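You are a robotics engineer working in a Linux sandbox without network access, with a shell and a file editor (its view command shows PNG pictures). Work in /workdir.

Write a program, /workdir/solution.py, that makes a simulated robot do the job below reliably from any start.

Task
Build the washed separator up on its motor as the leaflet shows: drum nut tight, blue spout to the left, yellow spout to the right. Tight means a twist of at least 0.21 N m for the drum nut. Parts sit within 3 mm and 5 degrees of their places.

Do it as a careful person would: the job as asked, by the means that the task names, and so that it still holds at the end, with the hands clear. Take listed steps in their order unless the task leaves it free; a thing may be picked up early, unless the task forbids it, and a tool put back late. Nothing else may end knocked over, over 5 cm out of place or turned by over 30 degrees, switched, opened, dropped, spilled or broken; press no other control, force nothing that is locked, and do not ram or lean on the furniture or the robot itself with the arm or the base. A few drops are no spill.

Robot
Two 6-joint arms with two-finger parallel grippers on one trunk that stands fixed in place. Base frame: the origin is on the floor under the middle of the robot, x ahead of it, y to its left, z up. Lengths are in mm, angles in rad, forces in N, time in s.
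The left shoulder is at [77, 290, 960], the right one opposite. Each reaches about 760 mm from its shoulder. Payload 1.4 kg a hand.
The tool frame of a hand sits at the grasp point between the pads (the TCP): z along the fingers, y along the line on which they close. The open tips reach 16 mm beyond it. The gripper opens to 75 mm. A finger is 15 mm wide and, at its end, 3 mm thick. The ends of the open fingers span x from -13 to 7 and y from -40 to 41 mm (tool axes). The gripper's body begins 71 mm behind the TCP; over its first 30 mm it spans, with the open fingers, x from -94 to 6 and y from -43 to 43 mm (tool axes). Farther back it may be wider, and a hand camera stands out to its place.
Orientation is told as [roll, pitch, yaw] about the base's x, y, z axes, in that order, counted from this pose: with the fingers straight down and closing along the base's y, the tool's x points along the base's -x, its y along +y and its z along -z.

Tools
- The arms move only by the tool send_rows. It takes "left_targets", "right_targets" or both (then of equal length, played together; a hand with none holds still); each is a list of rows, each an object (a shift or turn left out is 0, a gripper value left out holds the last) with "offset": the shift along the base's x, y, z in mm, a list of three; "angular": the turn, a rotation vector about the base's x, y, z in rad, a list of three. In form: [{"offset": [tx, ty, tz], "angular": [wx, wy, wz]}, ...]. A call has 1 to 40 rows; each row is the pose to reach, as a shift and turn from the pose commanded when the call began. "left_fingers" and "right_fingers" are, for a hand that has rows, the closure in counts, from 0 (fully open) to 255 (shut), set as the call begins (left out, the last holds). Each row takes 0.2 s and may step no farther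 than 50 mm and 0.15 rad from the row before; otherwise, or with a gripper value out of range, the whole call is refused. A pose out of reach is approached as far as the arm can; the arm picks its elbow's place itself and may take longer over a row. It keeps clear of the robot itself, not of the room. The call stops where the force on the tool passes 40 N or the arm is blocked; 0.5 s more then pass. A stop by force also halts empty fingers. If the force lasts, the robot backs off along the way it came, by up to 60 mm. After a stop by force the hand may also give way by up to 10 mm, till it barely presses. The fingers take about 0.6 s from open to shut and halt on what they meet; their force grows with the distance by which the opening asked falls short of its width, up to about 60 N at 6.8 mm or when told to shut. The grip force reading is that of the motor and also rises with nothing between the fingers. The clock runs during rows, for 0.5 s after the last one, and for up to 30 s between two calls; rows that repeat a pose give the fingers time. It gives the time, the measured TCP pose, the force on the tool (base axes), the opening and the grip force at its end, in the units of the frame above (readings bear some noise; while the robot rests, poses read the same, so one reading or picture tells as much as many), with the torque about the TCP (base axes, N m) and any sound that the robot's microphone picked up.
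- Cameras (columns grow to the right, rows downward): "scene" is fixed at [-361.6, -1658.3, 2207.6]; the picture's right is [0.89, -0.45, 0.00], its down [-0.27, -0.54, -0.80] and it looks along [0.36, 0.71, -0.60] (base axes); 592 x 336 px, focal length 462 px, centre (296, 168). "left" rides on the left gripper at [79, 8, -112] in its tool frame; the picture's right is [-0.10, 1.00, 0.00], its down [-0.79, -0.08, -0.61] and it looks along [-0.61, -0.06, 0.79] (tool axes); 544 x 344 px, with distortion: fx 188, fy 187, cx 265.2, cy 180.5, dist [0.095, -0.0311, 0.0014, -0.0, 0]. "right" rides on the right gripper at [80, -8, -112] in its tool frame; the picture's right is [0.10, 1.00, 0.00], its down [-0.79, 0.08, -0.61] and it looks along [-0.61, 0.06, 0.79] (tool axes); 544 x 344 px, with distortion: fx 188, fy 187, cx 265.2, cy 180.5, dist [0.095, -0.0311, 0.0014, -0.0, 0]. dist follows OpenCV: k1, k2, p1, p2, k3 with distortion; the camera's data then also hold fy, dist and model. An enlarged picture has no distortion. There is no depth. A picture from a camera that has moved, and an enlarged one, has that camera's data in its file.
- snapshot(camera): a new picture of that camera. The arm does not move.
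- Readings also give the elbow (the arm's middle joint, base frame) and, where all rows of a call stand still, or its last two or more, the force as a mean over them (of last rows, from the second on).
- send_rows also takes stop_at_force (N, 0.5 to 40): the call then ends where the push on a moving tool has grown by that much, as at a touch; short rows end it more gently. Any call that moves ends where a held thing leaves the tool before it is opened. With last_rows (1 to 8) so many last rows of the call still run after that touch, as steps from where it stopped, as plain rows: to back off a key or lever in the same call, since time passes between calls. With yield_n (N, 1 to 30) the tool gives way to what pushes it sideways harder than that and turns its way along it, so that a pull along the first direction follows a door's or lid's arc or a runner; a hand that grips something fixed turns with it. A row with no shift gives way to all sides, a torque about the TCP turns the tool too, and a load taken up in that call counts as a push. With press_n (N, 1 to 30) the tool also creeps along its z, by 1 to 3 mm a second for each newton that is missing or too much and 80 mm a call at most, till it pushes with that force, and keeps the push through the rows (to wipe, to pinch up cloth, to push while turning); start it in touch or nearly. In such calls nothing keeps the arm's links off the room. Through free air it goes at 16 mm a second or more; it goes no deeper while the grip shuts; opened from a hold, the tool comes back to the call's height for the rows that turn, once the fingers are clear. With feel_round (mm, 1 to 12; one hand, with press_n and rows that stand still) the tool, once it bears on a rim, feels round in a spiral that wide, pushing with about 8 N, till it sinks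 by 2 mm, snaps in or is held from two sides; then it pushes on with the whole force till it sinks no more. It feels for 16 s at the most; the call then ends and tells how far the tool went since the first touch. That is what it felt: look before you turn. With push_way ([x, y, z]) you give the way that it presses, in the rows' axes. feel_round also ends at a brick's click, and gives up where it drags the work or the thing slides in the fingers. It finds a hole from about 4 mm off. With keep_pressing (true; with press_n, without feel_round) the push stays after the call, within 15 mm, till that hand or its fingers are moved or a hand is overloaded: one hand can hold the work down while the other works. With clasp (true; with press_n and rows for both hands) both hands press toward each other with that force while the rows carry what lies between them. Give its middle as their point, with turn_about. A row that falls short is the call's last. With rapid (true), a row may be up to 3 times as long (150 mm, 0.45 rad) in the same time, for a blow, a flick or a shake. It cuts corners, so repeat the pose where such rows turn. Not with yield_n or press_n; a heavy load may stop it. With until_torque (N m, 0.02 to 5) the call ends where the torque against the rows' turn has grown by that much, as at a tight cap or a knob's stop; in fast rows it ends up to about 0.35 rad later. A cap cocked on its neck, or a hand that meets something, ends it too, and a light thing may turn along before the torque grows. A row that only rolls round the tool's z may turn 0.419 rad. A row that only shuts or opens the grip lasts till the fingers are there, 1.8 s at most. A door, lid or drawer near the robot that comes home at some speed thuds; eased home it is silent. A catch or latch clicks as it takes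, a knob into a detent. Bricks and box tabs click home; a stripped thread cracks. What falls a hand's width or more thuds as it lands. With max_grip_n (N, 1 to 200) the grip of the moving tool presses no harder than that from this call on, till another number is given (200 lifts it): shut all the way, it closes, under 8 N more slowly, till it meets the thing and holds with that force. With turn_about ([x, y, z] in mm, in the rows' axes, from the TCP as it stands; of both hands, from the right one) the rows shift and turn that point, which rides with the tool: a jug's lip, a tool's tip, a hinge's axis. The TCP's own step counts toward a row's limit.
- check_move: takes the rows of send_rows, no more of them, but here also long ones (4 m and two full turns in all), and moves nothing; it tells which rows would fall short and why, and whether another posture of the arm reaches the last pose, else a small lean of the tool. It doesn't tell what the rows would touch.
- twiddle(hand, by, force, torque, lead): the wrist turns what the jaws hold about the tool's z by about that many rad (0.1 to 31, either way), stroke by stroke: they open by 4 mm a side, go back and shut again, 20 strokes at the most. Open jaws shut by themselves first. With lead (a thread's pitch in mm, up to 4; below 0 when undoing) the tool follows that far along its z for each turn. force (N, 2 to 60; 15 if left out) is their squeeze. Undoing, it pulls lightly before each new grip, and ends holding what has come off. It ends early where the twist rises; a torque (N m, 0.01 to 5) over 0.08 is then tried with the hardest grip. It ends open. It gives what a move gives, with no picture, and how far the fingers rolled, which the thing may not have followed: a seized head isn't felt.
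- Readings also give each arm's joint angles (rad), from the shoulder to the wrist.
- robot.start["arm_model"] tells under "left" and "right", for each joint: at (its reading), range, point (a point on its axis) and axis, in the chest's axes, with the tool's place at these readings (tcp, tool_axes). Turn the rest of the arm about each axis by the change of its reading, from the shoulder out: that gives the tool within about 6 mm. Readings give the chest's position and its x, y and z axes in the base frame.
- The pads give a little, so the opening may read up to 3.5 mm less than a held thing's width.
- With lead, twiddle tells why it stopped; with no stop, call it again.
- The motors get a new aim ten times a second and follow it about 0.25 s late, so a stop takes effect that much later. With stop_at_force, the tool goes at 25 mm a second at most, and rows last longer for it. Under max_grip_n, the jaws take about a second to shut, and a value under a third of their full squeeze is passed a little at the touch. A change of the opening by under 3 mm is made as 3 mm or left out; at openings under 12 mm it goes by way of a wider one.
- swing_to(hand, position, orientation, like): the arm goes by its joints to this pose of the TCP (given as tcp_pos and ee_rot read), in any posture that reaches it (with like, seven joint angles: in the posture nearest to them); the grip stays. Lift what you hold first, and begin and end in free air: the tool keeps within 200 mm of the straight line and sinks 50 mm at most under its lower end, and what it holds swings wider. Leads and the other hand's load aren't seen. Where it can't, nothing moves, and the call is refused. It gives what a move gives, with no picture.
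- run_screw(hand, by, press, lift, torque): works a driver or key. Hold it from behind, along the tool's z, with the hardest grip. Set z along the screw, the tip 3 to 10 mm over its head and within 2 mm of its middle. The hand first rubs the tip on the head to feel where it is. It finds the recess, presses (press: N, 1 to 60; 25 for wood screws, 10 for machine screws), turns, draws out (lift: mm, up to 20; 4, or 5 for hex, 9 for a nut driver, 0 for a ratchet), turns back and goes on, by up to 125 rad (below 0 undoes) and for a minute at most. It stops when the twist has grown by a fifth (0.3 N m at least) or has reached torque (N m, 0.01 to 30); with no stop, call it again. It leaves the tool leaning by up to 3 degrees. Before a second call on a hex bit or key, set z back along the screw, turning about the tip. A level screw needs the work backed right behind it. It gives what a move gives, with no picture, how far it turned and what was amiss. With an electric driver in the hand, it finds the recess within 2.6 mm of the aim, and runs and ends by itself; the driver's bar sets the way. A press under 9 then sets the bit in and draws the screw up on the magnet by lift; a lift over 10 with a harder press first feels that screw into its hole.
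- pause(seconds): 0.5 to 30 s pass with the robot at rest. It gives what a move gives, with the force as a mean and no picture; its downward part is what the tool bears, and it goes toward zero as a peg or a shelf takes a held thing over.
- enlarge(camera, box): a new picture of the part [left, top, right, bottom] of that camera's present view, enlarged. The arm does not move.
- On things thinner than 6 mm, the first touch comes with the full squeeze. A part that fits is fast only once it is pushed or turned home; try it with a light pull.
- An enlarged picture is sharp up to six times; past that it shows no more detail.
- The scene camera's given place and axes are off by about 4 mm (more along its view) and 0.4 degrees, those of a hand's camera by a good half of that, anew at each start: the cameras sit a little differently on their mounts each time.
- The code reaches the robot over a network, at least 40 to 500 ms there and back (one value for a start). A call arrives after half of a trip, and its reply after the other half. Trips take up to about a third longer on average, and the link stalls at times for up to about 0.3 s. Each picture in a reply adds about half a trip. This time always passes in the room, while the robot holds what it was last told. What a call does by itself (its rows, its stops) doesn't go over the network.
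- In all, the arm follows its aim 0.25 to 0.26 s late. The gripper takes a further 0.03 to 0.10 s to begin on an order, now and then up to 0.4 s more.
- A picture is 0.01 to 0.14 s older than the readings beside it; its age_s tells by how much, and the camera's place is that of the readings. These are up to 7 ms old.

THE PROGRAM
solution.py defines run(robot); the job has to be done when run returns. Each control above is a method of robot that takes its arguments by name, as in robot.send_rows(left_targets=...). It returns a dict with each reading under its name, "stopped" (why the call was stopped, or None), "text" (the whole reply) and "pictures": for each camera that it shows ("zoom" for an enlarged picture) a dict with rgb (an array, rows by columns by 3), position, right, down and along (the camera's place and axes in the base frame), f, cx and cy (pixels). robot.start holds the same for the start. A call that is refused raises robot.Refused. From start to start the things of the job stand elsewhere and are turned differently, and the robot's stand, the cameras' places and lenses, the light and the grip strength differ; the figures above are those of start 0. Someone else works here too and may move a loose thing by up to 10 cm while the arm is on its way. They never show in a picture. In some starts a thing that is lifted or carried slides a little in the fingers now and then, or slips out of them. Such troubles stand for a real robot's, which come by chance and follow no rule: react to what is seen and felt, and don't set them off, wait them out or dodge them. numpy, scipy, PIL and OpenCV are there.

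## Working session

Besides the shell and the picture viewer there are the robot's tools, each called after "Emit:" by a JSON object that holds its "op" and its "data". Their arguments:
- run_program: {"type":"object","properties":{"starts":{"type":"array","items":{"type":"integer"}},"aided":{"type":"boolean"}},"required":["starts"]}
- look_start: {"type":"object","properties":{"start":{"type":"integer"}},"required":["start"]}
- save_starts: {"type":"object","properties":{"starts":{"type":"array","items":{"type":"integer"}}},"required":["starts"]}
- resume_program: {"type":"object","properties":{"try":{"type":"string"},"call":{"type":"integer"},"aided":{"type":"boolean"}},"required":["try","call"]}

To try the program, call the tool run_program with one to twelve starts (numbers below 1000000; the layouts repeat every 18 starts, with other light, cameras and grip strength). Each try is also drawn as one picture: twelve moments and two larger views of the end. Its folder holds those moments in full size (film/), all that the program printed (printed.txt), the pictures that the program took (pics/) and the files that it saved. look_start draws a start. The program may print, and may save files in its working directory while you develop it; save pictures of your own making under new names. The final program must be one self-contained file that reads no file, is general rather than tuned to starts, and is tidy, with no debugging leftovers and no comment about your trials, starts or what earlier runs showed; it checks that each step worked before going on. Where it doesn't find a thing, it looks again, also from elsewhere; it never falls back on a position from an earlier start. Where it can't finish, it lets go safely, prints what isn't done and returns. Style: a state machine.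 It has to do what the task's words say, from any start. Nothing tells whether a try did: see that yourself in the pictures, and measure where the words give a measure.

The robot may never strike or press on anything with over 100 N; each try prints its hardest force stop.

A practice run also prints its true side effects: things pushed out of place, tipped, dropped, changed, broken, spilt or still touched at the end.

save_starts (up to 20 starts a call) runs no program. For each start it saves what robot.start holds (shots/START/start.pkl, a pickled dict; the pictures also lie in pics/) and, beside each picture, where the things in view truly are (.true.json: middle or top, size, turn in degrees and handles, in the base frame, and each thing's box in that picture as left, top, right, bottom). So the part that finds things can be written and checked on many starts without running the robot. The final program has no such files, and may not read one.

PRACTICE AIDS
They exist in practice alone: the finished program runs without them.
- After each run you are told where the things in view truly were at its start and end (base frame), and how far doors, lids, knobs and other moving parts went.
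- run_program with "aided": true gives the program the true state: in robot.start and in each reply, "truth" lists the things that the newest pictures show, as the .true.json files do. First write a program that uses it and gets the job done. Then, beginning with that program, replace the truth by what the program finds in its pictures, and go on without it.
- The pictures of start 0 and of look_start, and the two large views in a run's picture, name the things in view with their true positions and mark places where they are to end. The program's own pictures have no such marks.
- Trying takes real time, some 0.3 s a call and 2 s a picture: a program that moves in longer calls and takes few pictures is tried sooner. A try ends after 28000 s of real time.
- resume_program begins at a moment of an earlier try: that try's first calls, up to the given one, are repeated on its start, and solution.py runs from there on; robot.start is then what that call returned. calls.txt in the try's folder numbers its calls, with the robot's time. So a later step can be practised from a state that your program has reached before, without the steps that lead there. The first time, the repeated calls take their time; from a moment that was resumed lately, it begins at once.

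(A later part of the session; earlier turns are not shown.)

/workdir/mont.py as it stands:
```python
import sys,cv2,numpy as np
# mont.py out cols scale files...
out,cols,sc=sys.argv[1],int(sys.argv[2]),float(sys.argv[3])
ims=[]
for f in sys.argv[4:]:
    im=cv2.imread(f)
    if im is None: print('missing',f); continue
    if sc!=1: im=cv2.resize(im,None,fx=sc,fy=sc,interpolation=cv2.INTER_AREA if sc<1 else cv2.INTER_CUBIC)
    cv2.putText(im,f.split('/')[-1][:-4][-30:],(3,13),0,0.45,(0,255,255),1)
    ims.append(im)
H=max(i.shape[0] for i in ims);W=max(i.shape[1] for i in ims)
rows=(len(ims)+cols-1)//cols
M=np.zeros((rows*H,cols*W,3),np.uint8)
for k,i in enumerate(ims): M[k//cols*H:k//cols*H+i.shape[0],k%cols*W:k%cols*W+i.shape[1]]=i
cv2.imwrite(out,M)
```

```bash
cd /workdir && cat src/f_find.py
```

```text
# ---------------------------------------------------------------- looking for things

class Eyes:
    """Finds and measures things with the hands' cameras, and learns the arms' errors from them."""
    # Where to look over the table from: bearing (toward the other arm), reach, height and pitch.
    POSTS = ((0.5, 390, 1010, 0.25), (0.6, 270, 990, -0.05), (-0.35, 270, 990, -0.05), (-0.4, 400, 1010, 0.3),
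             (0.05, 430, 990, 0.3), (0.95, 360, 1000, 0.15), (-0.85, 350, 1000, 0.15))
    REST = (-0.6, 300, 1030, 0.3)
    SURE = 0.72

    def __init__(self, scene):
        self.scene, self.calibration, self.arms = scene, scene.calibration, scene.arms
        self.motor_views = []
        self.support_marks = []

    def travel(self, arm, pos, rot, opening=None, part=None):
        """Takes the hand to a pose by a clear way, with the other arm at rest."""
        for other in self.arms.values():
            if other is not arm:
                self.rest(other)
        self.go(arm, arm.joints(pos, rot), opening, part)

    def go(self, arm, goal, opening=None, part=None):
        if joint_room(goal) < -0.02:
            raise Trouble('a pose is out of reach')
        for _ in range(3):
            early = opening is not None and all(self.scene.gaps(arm_spheres(arm, arm.posture.q, width)).min() > 10
                                                for width in np.linspace(arm.opening, opening, 4))
            path = self.scene.route(arm, goal, max(arm.opening, opening if early else 0), part)
            stopped = arm.follow(path, opening=opening if early else None)
            if not stopped or norm(chain(goal)[0] - chain(arm.posture.q)[0]) < 6:
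                return arm.grip(opening) if opening is not None and not early else None
            if part is not None and arm.opening < part.kind.grip.width - 5:
                break
        raise Trouble('the arm was stopped: %s' % stopped)

    def rise(self, arm, height, part=None):
        """Takes the hand straight up, by as much of this height as is in reach and clear."""
        pos, rot = arm.pose()
        heights = np.linspace(0, max(height, 0), 25)
        path = arm.joints(pos + heights[:, None] * UP, rot)
        gaps = self.scene.clearances(arm, path, arm.opening, part)
        heights = heights[np.cumprod((joint_room(path) > 0) & (gaps > min(gaps[0] - 4, 12))) > 0]
        if len(heights) and heights[-1] > 2:
            arm.move(pos + heights[-1] * UP, rot, 50)

    def post_pose(self, arm, post):
        heading, reach, height, pitch = post
        yaw = -np.sign(arm.foot[1]) * heading
        pos = arm.foot * FLAT + about(2, yaw) @ [reach, 0, height]
        options = attitude(yaw, pitch + np.arange(0, 0.6, 0.04))
        return pos, options[np.argmax(joint_room(arm.joints(pos, options)) > 0.08)]

    def rest(self, arm):
        pos, rot = self.post_pose(arm, self.REST)
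        if norm(arm.pose()[0] - pos) > 60:
            self.go(arm, arm.joints(pos, rot))

    def overlook(self, arm, post):
        self.travel(arm, *self.post_pose(arm, post), opening=Arm.WIDEST)
        return arm.look()

    def face(self, arm, point, distance, yaw=0.0, pitch=0.2, above=0.25, opening=None):
        """Brings the camera this far from the point, as near to the wanted attitude as there is room for."""
        yaws, pitches, distances = (a.ravel() for a in np.meshgrid(
            np.arange(-1.2, 1.21, 0.15), np.arange(-0.2, 1.01, 0.1), distance + np.array([0, 35, 80, 140, 220])))
        rot = attitude(bearing(point - arm.foot) + yaws, pitches)
        eye = self.calibration.mount(arm.name)[0]
        sight = about(1, above) @ unit([0, 0, -16] - eye)
        pos = point - distances[:, None] * (rot @ sight) - rot @ eye
        costs = (self.scene.pose_costs(arm, pos, rot, opening or arm.opening) + 2 * (yaws - yaw) ** 2
                 + 3 * (pitches - pitch) ** 2 + (distances - distance) / 100)
        if not np.isfinite(costs.min()):
            raise Trouble('there is no place to look from')
        self.travel(arm, pos[costs.argmin()], rot[costs.argmin()], opening)

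    def examine(self, arm, guess, leeway, but=None):
        """An enlarged picture of a body, with room for a spout's tube, and the fit to it."""
        points = frame_points(guess, 5 + 2 * leeway[0])
        if but is not None and but.kind.tube:
            points = np.vstack([points, guess.pos + grid([125, 125, 0], 125)[1::2]])
        view = arm.look(points)
        return view, match(view, guess, leeway, self.scene.bodies(but))

    def vantages(self, point, distance, above):
        """Brings one camera after the other to look at the point from several sides, and yields its arm."""
        arms = sorted(self.arms.values(), key=lambda arm: norm(point - arm.foot))
        for arm, yaw in [(arm, yaw) for yaws in ((0, 0.5), (-0.5,)) for arm in arms for yaw in yaws]:
            try:
                self.face(arm, point, distance, yaw, 0.15, above)
            except Trouble:
                continue
            yield arm

    def sight_tube(self, part, view, slight):
        """How far a spout's tube is turned from where it is thought to be. More than a slight turn
        is believed only where two views agree on it."""
        body, tube, others = part.body, part.kind.tube, self.scene.bodies(part)
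        sights = (self.examine(arm, body, (2.5, 2.5, 2.5, 0.02), part)
                  for arm in self.vantages(body.pos + body.rot @ [70, 0, 15], 260, 0.3))
        seen = []
        for view, fit in itertools.chain([(view, body)], sights):
            turned = tube.turn_in(view, Body(fit.shape, fit.pos, body.rot), others, 0.5)
            if turned is not None:
                if abs(turned) < slight or any(abs(turned - other) < slight for other in seen):
                    return turned
                seen.append(turned)
        if not seen:
            raise Trouble('the tube of the %s is not to be seen' % part.kind.name)
        return min(seen, key=abs)

    def learn(self):
        """Solves the calibration anew and moves the known things with it."""
        self.calibration.solve()
        scene = self.scene
        for part in [scene.motor] + scene.parts:
            if part.placed:
                part.body.pos = scene.motor.body.point(part.seat) + part.offset
            elif part.body is not None and part.landmark is not None:
                part.body.pos = self.calibration.place(part.landmark, part.height)
        for body, (landmark, height) in zip(scene.supports, self.support_marks):
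            body.pos = self.calibration.place(landmark, height)

    def orient(self, arm):
        """Sights the spouts, which stand out by their colour, while the camera may still be many degrees off."""
        spouts = [part for part in self.scene.parts if part.kind.tube]
        places = grid([330, 700, 0], 7) + [470, 0, self.calibration.table]
        for post in self.POSTS:
            view = self.overlook(arm, post)
            pos, rot = arm.pose()
            eye, axes, found = view.eye, view.axes, []
            for error in np.array([0, -4, 4, -8, 8, -12, 12]) * DEG:
                tilt = turn(error * rot[:, 1])
                view.eye, view.axes = pos + tilt @ (eye - pos), tilt @ axes
                for part in spouts:
                    for _, place in seek(view, part.kind.shape, places, 1):
                        fit = match(view, Body(part.kind.shape, place), (5, 5, 12, 0.05))
                        found.append((fit.support * min(fit.count, 120), part,
                                      Body(fit.shape, eye + (fit.pos - view.eye) @ tilt, tilt.T @ fit.rot)))
            for _, part, guess in sorted(found, key=lambda entry: -entry[0])[:2]:
                close, fit = self.examine(arm, guess, (3, 3, 8, 0.03))
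                if fit.support > 0.85 and fit.count > 150:
                    self.calibration.add(arm.name, close, fit, self.calibration.new_landmark(fit.pos), 0)
                    self.calibration.solve(4)
                    return self.learn()
        raise Trouble('no spout is to be seen')

    def study_motor(self, arm):
        """Sights the motor from several sides, and the fingertips against it."""
        motor = self.scene.motor
        for distance, yaw, pitch in ((300, 0.6, 0.25), (280, 0, 0.7), (290, -0.6, 0.35)):
            self.face(arm, motor.body.point(60), distance, yaw, pitch, 0.3)
            view, fit = self.examine(arm, motor.body, (8, 8, 6, 0.02), motor)
            if fit.support > self.SURE:
                self.calibration.add(arm.name, view, fit, motor.landmark, 0)
                self.motor_views.append((view, fit))
                self.learn()
        for yaw in (0, 0.4, -0.4):
            self.face(arm, motor.body.point(90), 230, yaw, 0.3, 0, opening=36)
            if sight_fingers(arm) == 2:
                break
        self.learn()

    def read_motor_turn(self):
        angles = np.arange(-30, 30.1, 0.25) * DEG
        scores = sum(lug_scores(view, fit, angles) for view, fit in self.motor_views)
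        self.scene.motor.body.rot = about(2, angles[np.argmax(scores)])

    def places_for(self, kind, height):
        """Where on the table a part of this kind may be, given what is known to stand there."""
        places = grid([330, 800, 0], np.clip(kind.shape.radius / 7, 3, 6)) + [470, 0, self.calibration.table + height]
        places = places[np.min([norm((places - arm.foot) * FLAT) for arm in self.arms.values()], 0) < 740]
        for body in self.scene.bodies():
            places = places[norm((places - body.pos) * FLAT) > 0.8 * (min(body.shape.radius, 60) + kind.shape.radius)]
        return places

    def recognise(self, arm, view, parts, heights=None):
        """Seeks the parts in a whole view, and takes a closer look at what seems to be one."""
        for kind in dict.fromkeys(part.kind for part in parts):
            missing = [part for part in parts if part.kind is kind and part.body is None]
            arm.refresh(view)
            found = []
            for height in (heights or [kind.rest]) if missing else ():
                for _, place in seek(view, kind.shape, self.places_for(kind, height), len(missing) + 3):
                    fit = Fit(view, Body(kind.shape, place), (4, 4, 3, 0.015), self.scene.bodies(), 2.5)
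                    if fit.support > 0.45 and view.sees(frame_points(fit, 0)).mean() > 0.65:
                        found.append((fit, height))
            found.sort(key=lambda entry: -entry[0].support * entry[0].colour)
            misses = 0
            for rough, height in found:
                if missing and misses < 2 and all(
                        norm((rough.pos - body.pos) * FLAT) > kind.shape.radius for body in self.scene.bodies()):
                    if self.confirm(arm, missing[0], Body(kind.shape, rough.pos), height):
                        missing.pop(0)
                    else:
                        misses += 1

    def confirm(self, arm, part, guess, height):
        kind = part.kind
        view, fit = self.examine(arm, guess, (3, 3, 4, 0.015), part)
        if fit.support < self.SURE or fit.colour < 0.35 or abs(fit.measured.pos[2] - self.calibration.table - height) > 18:
            return False
        heading = kind.tube.turn_in(view, Body(kind.shape, fit.pos), self.scene.bodies(part)) if kind.tube else 0
        if heading is None:
            return False
        part.body, part.height = Body(kind.shape, fit.pos, about(2, heading)), height
        part.landmark = self.calibration.new_landmark(fit.pos)
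        self.calibration.add(arm.name, view, fit, part.landmark, height)
        if height == kind.rest and kind in SUPPORTS and self.scene.unknown_height:
            self.scene.supports.append(Body(SUPPORTS[kind], fit.pos))
            self.support_marks.append((part.landmark, height))
        self.learn()
        return True

    def sweep(self, parts, heights=None):
        """Looks over the table from one post after another till the parts are found."""
        for posts in (self.POSTS[:2], self.POSTS[2:4], self.POSTS[4:]):
            for hand in reversed(HANDS):
                for post in posts:
                    if any(part.body is None for part in parts):
                        self.recognise(self.arms[hand], self.overlook(self.arms[hand], post), parts, heights)

    def search(self, part):
        """Looks for a part round the place where it was last, then all over the table."""
        heights = list(dict.fromkeys([0, part.kind.rest, BOARD_TOP]))
        if part.last_seen is not None:
            point = part.last_seen * FLAT + self.calibration.table * UP
            arm = min(self.arms.values(), key=lambda arm: norm(point - arm.foot))
            for yaw in (0, 0.6, -0.6):
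                if part.body is None:
                    self.face(arm, point, 320, yaw, 0.1, 0.3, Arm.WIDEST)
                    self.recognise(arm, arm.look(), [part], heights)
        self.sweep([part], heights)

    def survey(self):
        """Finds the motor and, as far as they are to be seen, all parts."""
        scene = self.scene
        for arm in self.arms.values():
            self.orient(arm)
        self.sweep([scene.motor])
        if scene.motor.body is None:
            raise Trouble('the motor is not to be seen')
        for hand in reversed(HANDS):
            self.study_motor(self.arms[hand])
        self.read_motor_turn()
        self.sweep(sorted(scene.parts, key=lambda part: (part.kind.shape.colour in ('pale', 'black', 'brass'),
                                                         -part.kind.shape.radius)))
        self.lay_out()

    def lay_out(self):
        """Works out the rack's rails and the stretch of the table that things have stood on."""
        scene = self.scene
        scene.unknown_height = 0.0
        pegs = np.array([body.pos[:2] for body in scene.supports if body.shape is not STAND]).reshape(-1, 2)
        steps = (pegs[:, None] - pegs).reshape(-1, 2)
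        steps = steps[(norm(steps) > 70) & (norm(steps) < 105)]
        heading = np.angle(np.exp(4j * bearing(steps)).sum()) / 4
        for body in scene.supports:
            if body.shape is BOARD:
                scene.rails = carried(RAILS, body.pos, about(2, heading))
        places = grid([330, 800, 0], 20)[:, :2] + [470, 0]
        scene.area = places[Delaunay([body.pos[:2] for body in scene.bodies()]).find_simplex(places) >= 0]
```

```bash
cd /workdir && cat src/g_job.py
```

```text
# ---------------------------------------------------------------- the job

class Job:
    """The state machine. Each state is a method that returns the name of the next one."""
    MOST_STEPS = 500
    MOST_TROUBLES = 8
    LEEWAY = np.array([5, 4, 6 * DEG, 3 * DEG])
    STUCK = 4.5
    MOST_SQUEEZES = 7
    # Where a part that stands on the rim is tried next: along and across the hand.
    PECKS = np.array([(0, 0, 0), (-2.7, 0, 0), (2.7, 0, 0), (-1.3, 2.3, 0), (1.3, -2.3, 0), (-1.3, -2.3, 0), (1.3, 2.3, 0),
                      (-5.4, 0, 0), (5.4, 0, 0)])
    BEARING = 4.5
    RUNNING_TWIST, FULL_TWIST, LEAST_TWIST = 0.2, 0.42, 0.3

    def __init__(self, robot):
        self.robot = robot
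        self.calibration, self.arms = make_arms(robot)
        self.scene = Scene(self.calibration, self.arms)
        self.eyes = Eyes(self.scene)
        self.state, self.steps = 'survey', 0
        self.part = self.scene.motor
        self.plan = self.arm = self.goal = self.strokes = self.failed = None

    def step(self):
        self.steps += 1
        try:
            self.state = getattr(self, self.state)()
        except (Trouble, ValueError, self.robot.Refused) as trouble:
            print('Trouble in state %s: %s' % (self.state, trouble))
            log('TROUBLE', trouble)
            self.failed = self.state
            self.part.troubles += 1
            self.state = 'recover' if self.part.troubles < self.MOST_TROUBLES else 'give_up'
        if self.state and self.steps > self.MOST_STEPS:
            self.state = 'give_up'

    # ------------------------------------------------------------ helpers

    def seat_of(self, part):
        motor = self.scene.motor.body
        return Body(part.kind.shape, motor.point(part.seat),
                    motor.rot @ about(2, part.kind.tube.heading if part.kind.tube else 0))

    def part_of(self, kind):
        return next(part for part in self.scene.parts if part.kind is kind)

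    def held(self):
        """Where the part in the hand is now."""
        pos, rot = self.arm.pose()
        return Body(self.part.kind.shape, pos + rot @ self.part.hold[0], rot @ self.part.hold[1])

    def note_hold(self, body):
        pos, rot = self.arm.pose()
        self.part.hold = rot.T @ (body.pos - pos), rot.T @ body.rot

    def holding(self):
        width = self.part.kind.grip.width
        return max(width - 5, 0.8) < self.arm.opening < width + 3

    def check_hold(self):
        if not self.holding():
            raise Trouble('the %s is not in the hand' % self.part.kind.name)

    def hand_for(self, lift, rot=None):
        """The hand's pose that holds the part so high over its goal."""
        rot = self.plan.put_rot if rot is None else rot
        return self.goal.pos + lift * UP - rot @ self.part.hold[0], rot

    def hover_height(self):
        return self.part.kind.clear + Plan.HOVER - self.part.seat if self.plan.final else 35.0

    def aim_hand(self, aside=0.0):
        """Turns the planned attitude till the part, as it sits in the hand, is as upright at its goal
        as joints and room allow. Returns by how much."""
        arm, kind, turned, before = self.arm, self.part.kind, self.part.hold[1], self.plan.put_rot
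        yaws, shares = (a.ravel() for a in np.meshgrid(np.linspace(-0.6, 0.6, 13), np.linspace(0, 1, 5)))
        righting = turn_vector(swing(before @ turned[:, 2], UP))
        rot = about(2, yaws) @ turn(np.outer(shares, righting)) @ before
        if kind.tube:
            rot = about(2, bearing(self.goal.rot[:, 0]) - bearing(rot @ turned[:, 0])) @ rot
        costs = 100 * (1 - shares) * norm(righting) + 2 * abs(yaws - aside)
        for lift in (kind.drop * self.plan.final, self.hover_height()):
            q = arm.joints(*self.hand_for(lift, rot))
            room, gap = joint_room(q), self.scene.gaps(arm_spheres(arm, q, arm.opening)[:, 2 * TIP_SPHERES:]).min(1)
            costs += 100 * (room < 0.01) + 2 * np.maximum(0, 1 - room / 0.1) ** 2 + 0.1 * np.maximum(0, 4 - gap) ** 2
        self.plan.put_rot = rot[costs.argmin()]
        return norm(turn_vector(self.plan.put_rot @ before.T))

    def over_motor(self, pos):
        return norm((pos - self.scene.motor.body.pos) * FLAT) < 45

    def fit_stack(self, view, others, leeway=3.0):
        bodies = [self.scene.motor.body] + [part.body for part in self.scene.parts if part.placed]
        return match(view, Body(Stack(bodies), bodies[0].pos), (leeway, leeway, leeway, 0.002 * leeway), others)

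    def rings(self):
        """The motor and the wide rings that are built on it so far."""
        return [self.scene.motor] + [part for part in self.scene.parts if part.placed and part.kind.shape.radius > 50]

    def stack_points(self):
        return frame_points(self.rings()[-1].body, 6)[:24]

    def on_axis(self, stack, height):
        """The middle of the topmost ring by the fitted stack; high up, the motor's known place counts too."""
        point, rings = stack.point(height), self.rings()
        toward = (self.scene.motor.body.pos - point) * FLAT / 2
        return point + rings[-1].offset + unit(toward) * min(norm(toward), 0.6 * (len(rings) - 1), 1.5)

    def middle_for(self, part):
        """Where a part with play is to lie: on the motor's axis, so that the rings' play does not add up.
        The float follows its chamber."""
        return self.seat_of(part).pos + (part.kind is FLOAT) * self.rings()[-1].offset

    def picture_of(self, arm, body):
        """An enlarged picture of the part, and of the separator if it is to go there."""
        points = [frame_points(body, 10)] + [self.stack_points()] * self.plan.final
        if self.part.kind.tube:
            points.append(carried(self.part.kind.tube.spheres, body.pos, body.rot)[:, :3])
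        return arm.look(np.vstack(points))

    # ------------------------------------------------------------ finding and taking a part

    def survey(self):
        self.eyes.survey()
        return 'choose'

    def choose(self):
        self.eyes.learn()
        waiting = [part for part in self.scene.parts if not part.placed]
        if not waiting:
            return 'finish'
        self.part, self.arm = waiting[0], None
        if self.part.body is None:
            return 'search'
        self.plan = Plan(self.scene, self.part, self.seat_of(self.part))
        self.arm, self.goal = self.plan.arm, self.plan.goal
        return 'approach'

    def search(self):
        self.eyes.search(self.part)
        if self.part.body is None:
            raise Trouble('the %s is not to be seen' % self.part.kind.name)
        return 'choose'

    def approach(self):
        """Comes down over the part in stages, and makes sure at each that it is still there."""
        arm, part, kind, rot = self.arm, self.part, self.part.kind, self.plan.take_rot
        for stage, above in enumerate(Plan.STAND_OFF):
            pos = kind.grip.hand_place(part.body.pos, rot, self.plan.side) + (kind.depth() + above) * UP
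            if stage:
                arm.move(pos, rot, 90)
            else:
                self.eyes.travel(arm, pos, rot, kind.grip.opening)
            view, fit = self.eyes.examine(arm, part.body, (2.5, 2.5, 1.5, 0.015) if stage else (5, 5, 2.5, 0.02), part)
            if fit.count < 25:
                continue
            if fit.support < 0.55:
                part.forget(part.body.pos)
                raise Trouble('the %s is not where it was' % kind.name)
            if not stage and part.landmark is not None and norm(fit.pos - part.body.pos) < 8:
                self.calibration.add(arm.name, view, fit, part.landmark, part.height)
            part.body.pos = fit.pos
            turned = kind.tube.turn_in(view, part.body, self.scene.bodies(part), 0.5) if kind.tube else None
            part.body.rot = part.body.rot @ about(2, turned or 0)
        return 'grasp'

    def grasp(self):
        arm, part, kind, rot = self.arm, self.part, self.part.kind, self.plan.take_rot
        pos = kind.grip.hand_place(part.body.pos - part.deeper * UP, rot, self.plan.side)
        if arm.move(pos, rot, 40):
            raise Trouble('the hand met something on its way to the %s' % kind.name)
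        arm.settle(pos, (1.5, 1.5, 1.2))
        if norm(arm.pose()[0] - pos) > 5:
            raise Trouble('the hand does not get to the %s' % kind.name)
        self.note_hold(part.body)
        offset, turned = part.hold
        offset[1] = -self.plan.side * kind.grip.offset * np.cos(kind.grip.flare) - kind.grip.height * turned[1, 2]
        arm.grip(0, kind.grip.force)
        part.deeper = part.deeper if self.holding() else 2.0
        self.check_hold()
        arm.bear(kind.weight, part.body.pos)
        part.forget(part.body.pos)
        arm.move(pos + self.plan.lift * UP, rot, 50)
        self.check_hold()
        return 'carry'

    # ------------------------------------------------------------ putting it in its place

    def carry(self):
        self.aim_hand()
        self.eyes.travel(self.arm, *self.hand_for(self.hover_height()), part=self.part)
        self.check_hold()
        return 'align'

    def align(self):
        """Measures, in one picture, how the part sits in the hand and where its seat is."""
        arm, part, kind = self.arm, self.part, self.part.kind
        view = self.picture_of(arm, self.held())
        pos, rot = arm.pose()
        guess, pads = self.held(), pos + rot @ kind.grip.pad
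        fit = match_held(view, guess, pads)
        log('   held', kind.name, round(fit.support, 2), rot.T @ (fit.pos - guess.pos), np.degrees(fit.rot[:2, 2]))
        if fit.support < 0.5:
            raise Trouble('the %s is not to be seen in the hand' % kind.name)
        if kind is RING:
            fit.pos = view.eye + HELD_RING_SCALE * (fit.pos - view.eye)
        if kind.tube:
            swung = bearing(fit.point(kind.grip.height) - pads) - bearing(guess.point(kind.grip.height) - pads)
            turned = kind.tube.turn_in(view, fit, [], 0.5)
            log('   tube', turned and turned / DEG, wrap(swung) / DEG)
            fit.rot = fit.rot @ about(2, swung if turned is None else turned)
        self.note_hold(fit)
        arm.bear(kind.weight, fit.pos)
        if self.plan.final:
            stack = self.fit_stack(view, [fit])
            if stack.support < 0.5:
                raise Trouble('the separator does not look as it should')
            self.goal.pos = self.on_axis(stack, kind.mouth) + (part.seat - kind.mouth) * UP
            log('   axis', stack.point(kind.mouth) - self.scene.motor.body.point(kind.mouth))
        if self.aim_hand() > 0.18:
            return 'carry'
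        return 'insert' if self.plan.final else 'set_down'

    def hover(self, lift, tolerance):
        pos, rot = self.hand_for(lift)
        self.arm.move(pos, rot, 60)
        self.arm.settle(pos, tolerance)
        self.check_hold()
        log('   at mouth' if tolerance[0] == 1 else '   hover', self.arm.pose()[0] - pos)

    def lower(self, lift, feel=0.0):
        """Lowers the part to this height over its goal, or feels round for the way there. Tells whether it is there."""
        pos, rot = self.hand_for(lift)
        if feel:
            self.arm.circle(pos, rot, feel)
        else:
            self.arm.move(pos, rot, 30)
        self.check_hold()
        log('   felt' if feel else '   inserted', lift, self.arm.pose()[0] - pos)
        return self.arm.pose()[0][2] - pos[2] < self.STUCK

    def insert(self):
        """Enters the part; where it stands on the rim, it is lifted and tried a little to one side."""
        kind, aim, rot = self.part.kind, self.goal.pos, self.plan.put_rot
        mouth = kind.mouth - self.part.seat
        self.hover(kind.clear - self.part.seat, (2.5, 2.5, 3))
        for shift in (self.PECKS - [kind.short * lean(rot), 0, 0]) @ about(2, np.pi / 2 - bearing(rot[:, 1])):
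            self.goal.pos = aim + shift
            self.hover(mouth + 6, (1, 1, 2.5))
            if self.lower(max(mouth - 8, kind.drop - 2)):
                return 'seat'
        self.goal.pos = aim
        raise Trouble('the %s does not go in' % kind.name)

    def seat(self):
        """Takes the entered part down to where it is let go, and one with play to the middle of that."""
        kind = self.part.kind
        if not any(self.lower(kind.drop - 2, feel) for feel in (0, 3, 5.5, 8, 10)):
            raise Trouble('the %s does not go home' % kind.name)
        if kind.loose:
            self.goal.pos = self.goal.pos if kind is RING else self.middle_for(self.part)
            if norm((self.held().pos - self.goal.pos) * FLAT) > 0.7:
                self.hover(kind.drop + 1, (0.6, 0.6, 2.5))
        return 'release'

    def set_down(self):
        self.arm.move(*self.hand_for(8), 60)
        self.arm.move(*self.hand_for(-4), 20)
        return 'release'

    def release(self):
        arm, part, kind = self.arm, self.part, self.part.kind
        arm.grip(kind.grip.opening)
        part.hold = None
        part.body = Body(kind.shape, self.goal.pos + (kind is NUT and self.plan.final) * NUT.drop * UP, self.goal.rot)
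        arm.bear(0, part.body.pos)
        pos, rot = arm.pose()
        arm.move(pos + self.plan.retreat() * UP, rot, 60)
        return 'check_ring' if kind is RING and self.plan.final else 'check'

    def inspect(self):
        """A picture of the part that was put down and the fit to it: from where the hand is, or else from above."""
        part, kind = self.part, self.part.kind
        leeway, wanted = (2, 2, 2.5, 0.03), 0.45
        for arm in itertools.chain([self.arm], self.eyes.vantages(part.body.point(kind.shape.top), 200, 0.55)):
            view = self.picture_of(arm, part.body)
            fit = match(view, part.body, leeway, self.scene.bodies(part))
            if fit.support > wanted and fit.count > 30:
                return view, fit
            leeway, wanted = (4, 4, 4, 0.06), 0.6
        part.forget(part.body.pos)
        raise Trouble('the %s is not in its place' % kind.name)

    def check(self):
        """Sees whether the part sits where it should; if not, it is taken again from where it is."""
        part, kind = self.part, self.part.kind
        view, fit = self.inspect()
        miss = fit.pos - self.on_axis(self.fit_stack(view, [fit]), part.seat) if self.plan.final else None
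        part.body = Body(kind.shape, fit.pos, part.body.rot)
        turned = self.eyes.sight_tube(part, view, self.LEEWAY[3]) if kind.tube else 0.0
        part.body.rot = part.body.rot @ about(2, turned)
        if not self.plan.final:
            part.height, part.landmark = 0, self.calibration.new_landmark(fit.pos)
            return 'choose'
        log('   sits', kind.name, miss, round(lean(fit.rot) / DEG, 1), round(turned / DEG, 1), round(fit.support, 2), round(fit.count))
        if kind is NUT:
            if miss[2] < NUT.drop - 3:
                return 'hold_drum'
            miss[2] -= NUT.drop
        faults = np.abs([norm(miss * FLAT), miss[2], lean(fit.rot), turned]) / self.LEEWAY
        allowed = 2 if kind in (DISC, DIVIDER) else 1 + 0.15 * part.corrections
        part.corrections += 1
        if faults.max() > allowed:
            raise Trouble('the %s does not sit right' % kind.name)
        if kind is NUT:
            return 'hold_drum'
        seat = self.seat_of(part)
        if kind.loose and kind is not RING:
            guess = Body(kind.shape, seat.pos + (fit.pos - seat.pos) * FLAT)
            middle = match(view, guess, (2, 2, 0.7, 0.004), self.scene.bodies(part)).pos
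            log('   middle', kind.name, middle - seat.pos)
            if norm((middle - [seat.pos, self.middle_for(part)]) * FLAT).max() > kind.loose * allowed:
                raise Trouble('the %s is off the middle' % kind.name)
            part.offset = 0.7 * (middle - seat.pos) * FLAT
        part.body, part.placed = seat, True
        return self.after_disc(view) if kind is DISC else 'choose'

    def after_disc(self, view):
        """Goes back to the ring if the disc has pushed it aside."""
        ring, off = self.part_of(RING), ring_offset(view, self.fit_stack(view, []))
        log('   ring after', off)
        if off is None or norm(off) < 2.4 or ring.corrections >= self.MOST_SQUEEZES:
            return 'choose'
        self.part, ring.placed = ring, False
        return 'check_ring'

    def sight_drum(self):
        """Finds the ring's seat anew. Returns the picture and the stack's fit, or None if that does not show."""
        view = self.picture_of(self.arm, self.part.body)
        stack = self.fit_stack(view, [self.part.body])
        if stack.support < 0.55:
            return None
        self.goal.pos = stack.point(self.part.seat)
        return view, stack

    def check_ring(self):
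        """The ring does not find its seat by itself: it may lie on the lip, off the middle."""
        ring = self.part
        for self.arm in itertools.chain([self.arm], self.eyes.vantages(ring.body.pos, 200, 0.4)):
            sight = self.sight_drum()
            off = sight and ring_offset(*sight)
            log('   ring', off)
            if off is not None:
                break
        else:
            return 'check'
        ring.body.pos = self.goal.pos + off + UP
        if norm(off) > min(RING.loose + 0.25 * ring.corrections, 2) and ring.corrections < self.MOST_SQUEEZES:
            return 'centre_ring'
        ring.body, ring.placed = self.seat_of(ring), True
        return 'choose'

    def centre_ring(self):
        """Comes down round the ring and shuts the jaws lightly on the drum base, which pushes the ring to the middle."""
        ring, grip = self.part, CENTRING_GRIP
        ring.corrections += 1
        over, off = RING.clear + Plan.HOVER - ring.seat, ring.body.pos - self.goal.pos
        arm, rot = self.scene.hand_across(grip, self.goal.pos, off, (0, 20, over))
        log('plan squeeze', arm.name, round(bearing(rot[:, 1]) / DEG), round(lean(rot) / DEG), round(bearing(off) / DEG))
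        self.arm = arm
        self.eyes.travel(arm, grip.hand_place(ring.body.pos + over * UP, rot, 0), rot, grip.opening)
        for lift in (30, 18):
            if not self.sight_drum():
                raise Trouble('the drum base does not look as it should')
            pos = grip.hand_place(self.goal.pos + 0.7 * off + lift * UP, rot, 0)
            arm.move(pos, rot, 60)
        arm.settle(pos, (0.8, 0.8, 2))
        arm.move(pos - 9 * UP, rot, 25)
        if norm(off * FLAT) > 3:
            arm.move(grip.hand_place(self.goal.pos + 1.6 * unit(off * FLAT) + 9 * UP, rot, 0), rot, 15)
        pos = grip.hand_place(self.goal.pos, rot, 0)
        arm.move(pos, rot, 15)
        arm.grip(0, grip.force)
        arm.grip(grip.opening)
        arm.move(pos + over * UP, rot, 50)
        return 'check_ring'

    # ------------------------------------------------------------ tightening the nut

    def hold_drum(self):
        """One hand takes the drum by its cover, the other comes over the nut."""
        cover = self.part_of(COVER)
        strokes = Strokes(self.scene, cover, self.part)
        log('   strokes', strokes.holder.name, np.array([strokes.hold_yaw, strokes.hold_pitch, strokes.pitch, strokes.start, strokes.end]) / DEG)
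        holder, self.arm = strokes.holder, strokes.turner
        self.eyes.travel(holder, *strokes.holder_pose(2), Arm.WIDEST)
        self.strokes = strokes
        for stage in (1, 0):
            view = holder.look(np.vstack([frame_points(cover.body, 25), frame_points(self.part.body, 10)]))
            stack = self.fit_stack(view, [self.part.body], 4)
            if stack.support < 0.5:
                raise Trouble('the drum does not look as it should')
            strokes.drum = stack.point(cover.seat)
            pos, rot = strokes.holder_pose(stage)
            holder.move(pos, rot, 30)
            holder.settle(pos, (1.5, 1.5, 2))
        holder.grip(0, DRUM_GRIP.force)
        if abs(holder.opening - DRUM_GRIP.width + 1) > 3:
            raise Trouble('the drum is not in the hand')
        holder.press(self.BEARING)
        yaw = strokes.looking_yaw(Strokes.OVER)
        self.eyes.go(self.arm, self.arm.joints(*strokes.turner_pose(yaw, Strokes.OVER)), TURNING_GRIP.opening)
        self.sight_nut()
        self.swing_turner(yaw, strokes.start, Strokes.OVER)
        self.arm.move(*strokes.turner_pose(strokes.start), 40)
        self.turned, self.twist, self.stops, self.misses = 0.0, self.FULL_TWIST, 0, 0
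        return 'turn_nut'

    def swing_turner(self, first, last, lift=0.0, pace=1.12, **options):
        return self.arm.trace(*self.strokes.turner_pose(np.linspace(first, last, 50), lift), 200, pace=pace, **options)

    def sight_nut(self):
        """Finds the nut and its seat anew with the turning hand's camera, as far as they show."""
        nut, strokes = self.part, self.strokes
        view = self.picture_of(self.arm, nut.body)
        fit, stack = match(view, nut.body, (2.5, 2.5, 4, 0.03)), self.fit_stack(view, [nut.body], 2)
        log('   nut', fit.pos - stack.point(nut.seat), [(t['name'], t['yaw'], t['foot_top_z'][0], t['tilt']) for t in self.robot.truth or [] if t['name'] in ('drum base', 'drum cover', 'drum nut')])
        if fit.support > 0.5:
            if stack.support > 0.45:
                strokes.seat = stack.point(nut.seat)
            nut.body.pos, strokes.seat[:2] = fit.pos, fit.pos[:2]

    def turn_nut(self):
        """One stroke. The nut is run down briskly till it resists, then turned slowly with the full twist.
        It is tight when stroke after stroke ends on that twist, and the last one hardly turns it."""
        arm, strokes, nut = self.arm, self.strokes, self.part.body
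        twist, pace = (self.twist, 0.6) if self.stops else (self.RUNNING_TWIST, 1.12)
        arm.settle(strokes.turner_pose(strokes.start)[0], (3, 3, 1.5))
        arm.grip(0, TURNING_GRIP.force)
        stopped = self.on_nut() and self.swing_turner(strokes.start, strokes.end, -0.5, pace, until_torque=twist)
        on_nut, too_low = self.on_nut(), arm.opening > TURNING_GRIP.width - 1
        arm.grip(TURNING_GRIP.opening)
        strokes.holder.press(self.BEARING)
        arc = wrap(strokes.start - bearing(arm.pose()[1][:, 1]) + np.pi / 2)
        yaw = strokes.start - arc
        self.turned += arc
        nut.pos[2] = max(nut.pos[2] - arc / (2 * np.pi) * THREAD_LEAD, strokes.seat[2])
        log('   stroke', twist, round(arc, 2), bool(stopped), self.stops, round(nut.pos[2] - strokes.seat[2], 1))
        if not on_nut:
            self.misses += 1
            strokes.seat[2] += 1.5 if too_low else -1.5
        elif 'torque' in (stopped or ''):
            self.stops += 1
            if self.stops == 1:
                self.swing_turner(yaw, strokes.looking_yaw(0))
                yaw = strokes.looking_yaw(0)
                self.sight_nut()
        elif self.stops:
            self.stops = 0
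            if nut.pos[2] - strokes.seat[2] < 0.3:
                self.twist = max(0.95 * self.twist, self.LEAST_TWIST)
        self.swing_turner(yaw, strokes.start)
        if on_nut and self.stops >= (3 if arc < 0.3 else 7):
            if nut.pos[2] - strokes.seat[2] > 3.5 + self.part.troubles:
                raise Trouble('the drum nut sticks before it is down')
            return 'leave_drum'
        if self.misses > 5 or self.turned > 2 * np.pi * 15 / THREAD_LEAD:
            raise Trouble('the drum nut does not get tight')
        return 'turn_nut'

    def on_nut(self):
        return -3.5 < self.arm.opening - TURNING_GRIP.width < -0.4

    def leave_drum(self):
        self.part.body, self.part.placed = self.seat_of(self.part), True
        self.let_drum_go()
        return 'choose'

    def let_drum_go(self):
        strokes = self.strokes
        holder, turner = strokes.holder, strokes.turner
        pos, rot = turner.pose()
        if norm(pos - strokes.seat) < 35:
            turner.grip(TURNING_GRIP.opening)
            turner.move(pos + Strokes.OVER * UP, rot, 50)
        holder.press(0)
        holder.grip(Arm.WIDEST)
        self.eyes.rest(turner)
        for stage in (1, 2):
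            holder.move(*strokes.holder_pose(stage), 40)
        self.strokes = None

    # ------------------------------------------------------------ setbacks and the end

    def recover(self):
        """Gets the hands free after a setback, and picks the job up where it stands."""
        arm, part = self.arm, self.part
        if part.kind is MOTOR:
            return 'survey'
        if self.strokes or self.failed == 'hold_drum':
            if self.strokes:
                self.let_drum_go()
            return 'choose' if part.placed else 'check'
        if arm is None:
            return 'choose'
        if self.failed == 'centre_ring':
            arm.grip(Arm.WIDEST)
            self.eyes.rise(arm, RING.clear - RING.seat)
            return 'check_ring'
        if part.hold is not None:
            if self.holding():
                return self.try_again()
            pos, part.hold = self.held().pos, None
            arm.bear(0, pos)
            if self.over_motor(pos) and self.plan.final and self.failed != 'grasp':
                return 'release'
            part.forget(pos)
        if arm.opening < part.kind.grip.opening - 3:
            arm.grip(part.kind.grip.opening)
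        if self.failed in ('approach', 'grasp'):
            part.shunned.append((arm, self.plan.take_rot))
        self.eyes.rise(arm, part.kind.depth() + 20)
        return 'choose'

    def try_again(self):
        """Lifts the held part clear. It is offered again from another side, or put down to be gripped anew."""
        part = self.part
        self.lift_clear()
        if part.troubles % 3 != 2 or part.kind in (DISC, RING, PLUG) or not self.divert():
            self.aim_hand(0.3 * (-1) ** part.troubles)
        return 'carry'

    def lift_clear(self):
        pos = self.held().pos
        clear = self.part.kind.clear + Plan.HOVER if self.over_motor(pos) else 60
        self.eyes.rise(self.arm, self.calibration.table + clear - pos[2], self.part)

    def divert(self):
        """Makes a free spot of the table the goal of the part in the hand, if one is in reach."""
        arm, part, kept = self.arm, self.part, self.goal
        pos, rot = arm.pose()
        rot = swing(self.held().rot[:, 2], UP) @ rot
        for aside, spot in itertools.product((0, 0.5, -0.5, 1, -1), self.scene.free_spots(part)):
            there = about(2, bearing(spot - arm.foot) - bearing(pos - arm.foot) + aside) @ rot
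            self.goal = Body(part.kind.shape, spot, about(2, bearing(there @ part.hold[1][:, 0])))
            path = np.array([arm.joints(*self.hand_for(lift, there)) for lift in (35, 12)])
            if joint_room(path).min() > 0.08 and self.scene.clearances(arm, path, part.kind.grip.opening, part).min() > 8:
                self.plan.put_rot, self.plan.final = there, False
                return True
        self.goal = kept
        return False

    def put_away(self):
        """Stands the part that is in the hand on a free spot of the table, or else on what is under it."""
        self.lift_clear()
        if self.divert():
            self.carry()
        pos, rot = self.arm.pose()
        self.arm.move(pos - (self.held().pos[2] - self.calibration.table + 4) * UP, rot, 25, stop_at_force=8)

    def give_up(self):
        """Lets go safely and tells what is left."""
        steps = []
        if self.strokes:
            steps = [self.let_drum_go]
        elif self.part.hold is not None:
            steps = [self.put_away, lambda: self.arm.grip(self.part.kind.grip.opening),
                     lambda: self.eyes.rise(self.arm, self.part.kind.depth() + 20)]
        for step in steps + [self.withdraw]:
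            try:
                step()
            except (Trouble, self.robot.Refused) as trouble:
                print('Trouble while letting go: %s' % trouble)
        left = [part.kind.name for part in self.scene.parts if not part.placed]
        print('Not done: %s.' % (', '.join(left) or 'the last check'))
        return None

    def withdraw(self):
        for arm in self.arms.values():
            self.eyes.rest(arm)

    def finish(self):
        self.withdraw()
        print('The separator is built.')
        return None
```

```bash
cd /workdir && cat runs/040_start134/calls.txt | cut -c1-170 | tail -70; python3 mont.py v/a.png 3 1 runs/040_start134/pics/{156_zoom,158_zoom,172_zoom,174_zoom,176_zoom,181_right,182_zoom}.png; python3 mont.py v/b.png 3 1 runs/040_start125/pics/{000_scene,004_left,009_right,013_right,040_right}.png; ls runs/040_start125/pics/*.png | wc -l
```

```text
87 95.4 s enlarge
88 97.7 s send_rows
89 98.7 s send_rows
90 100.2 s send_rows
91 103.1 s send_rows
92 103.1 s enlarge
93 104.4 s send_rows
94 105.4 s send_rows
95 106.4 s send_rows
96 107.6 s send_rows
97 108.6 s send_rows
98 109.5 s send_rows
99 111.1 s send_rows
100 112.3 s send_rows
101 113.3 s send_rows
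102 115.1 s send_rows
103 115.2 s enlarge
104 118.8 s send_rows
105 122.0 s send_rows
106 122.1 s enlarge
107 123.8 s send_rows
108 123.9 s enlarge
109 124.0 s enlarge
110 125.5 s send_rows
111 126.5 s send_rows
112 127.5 s send_rows
113 129.2 s send_rows
114 130.8 s send_rows
115 135.1 s send_rows
116 135.1 s enlarge
117 136.5 s send_rows
118 137.4 s send_rows
119 138.4 s send_rows
120 139.6 s send_rows
121 140.6 s send_rows
122 142.4 s send_rows
123 143.3 s send_rows
124 144.9 s send_rows
125 146.1 s send_rows
126 147.1 s send_rows
127 149.3 s send_rows
128 149.3 s enlarge
129 149.4 s enlarge
130 154.8 s send_rows
131 158.2 s send_rows
132 158.3 s enlarge
133 160.4 s send_rows
134 160.5 s enlarge
135 161.8 s send_rows
136 162.8 s send_rows
137 163.8 s send_rows
138 164.8 s send_rows
139 165.8 s send_rows
140 167.1 s send_rows
141 168.3 s send_rows
142 169.9 s send_rows
143 171.3 s send_rows
144 172.2 s send_rows
145 175.0 s send_rows
146 175.1 s enlarge
147 178.2 s send_rows
148 178.3 s enlarge
149 179.8 s send_rows
150 179.8 s enlarge
151 181.9 s send_rows
152 187.2 s send_rows
153 190.6 s send_rows
154 190.7 s snapshot
155 191.3 s enlarge
156 199.7 s send_rows
182
```

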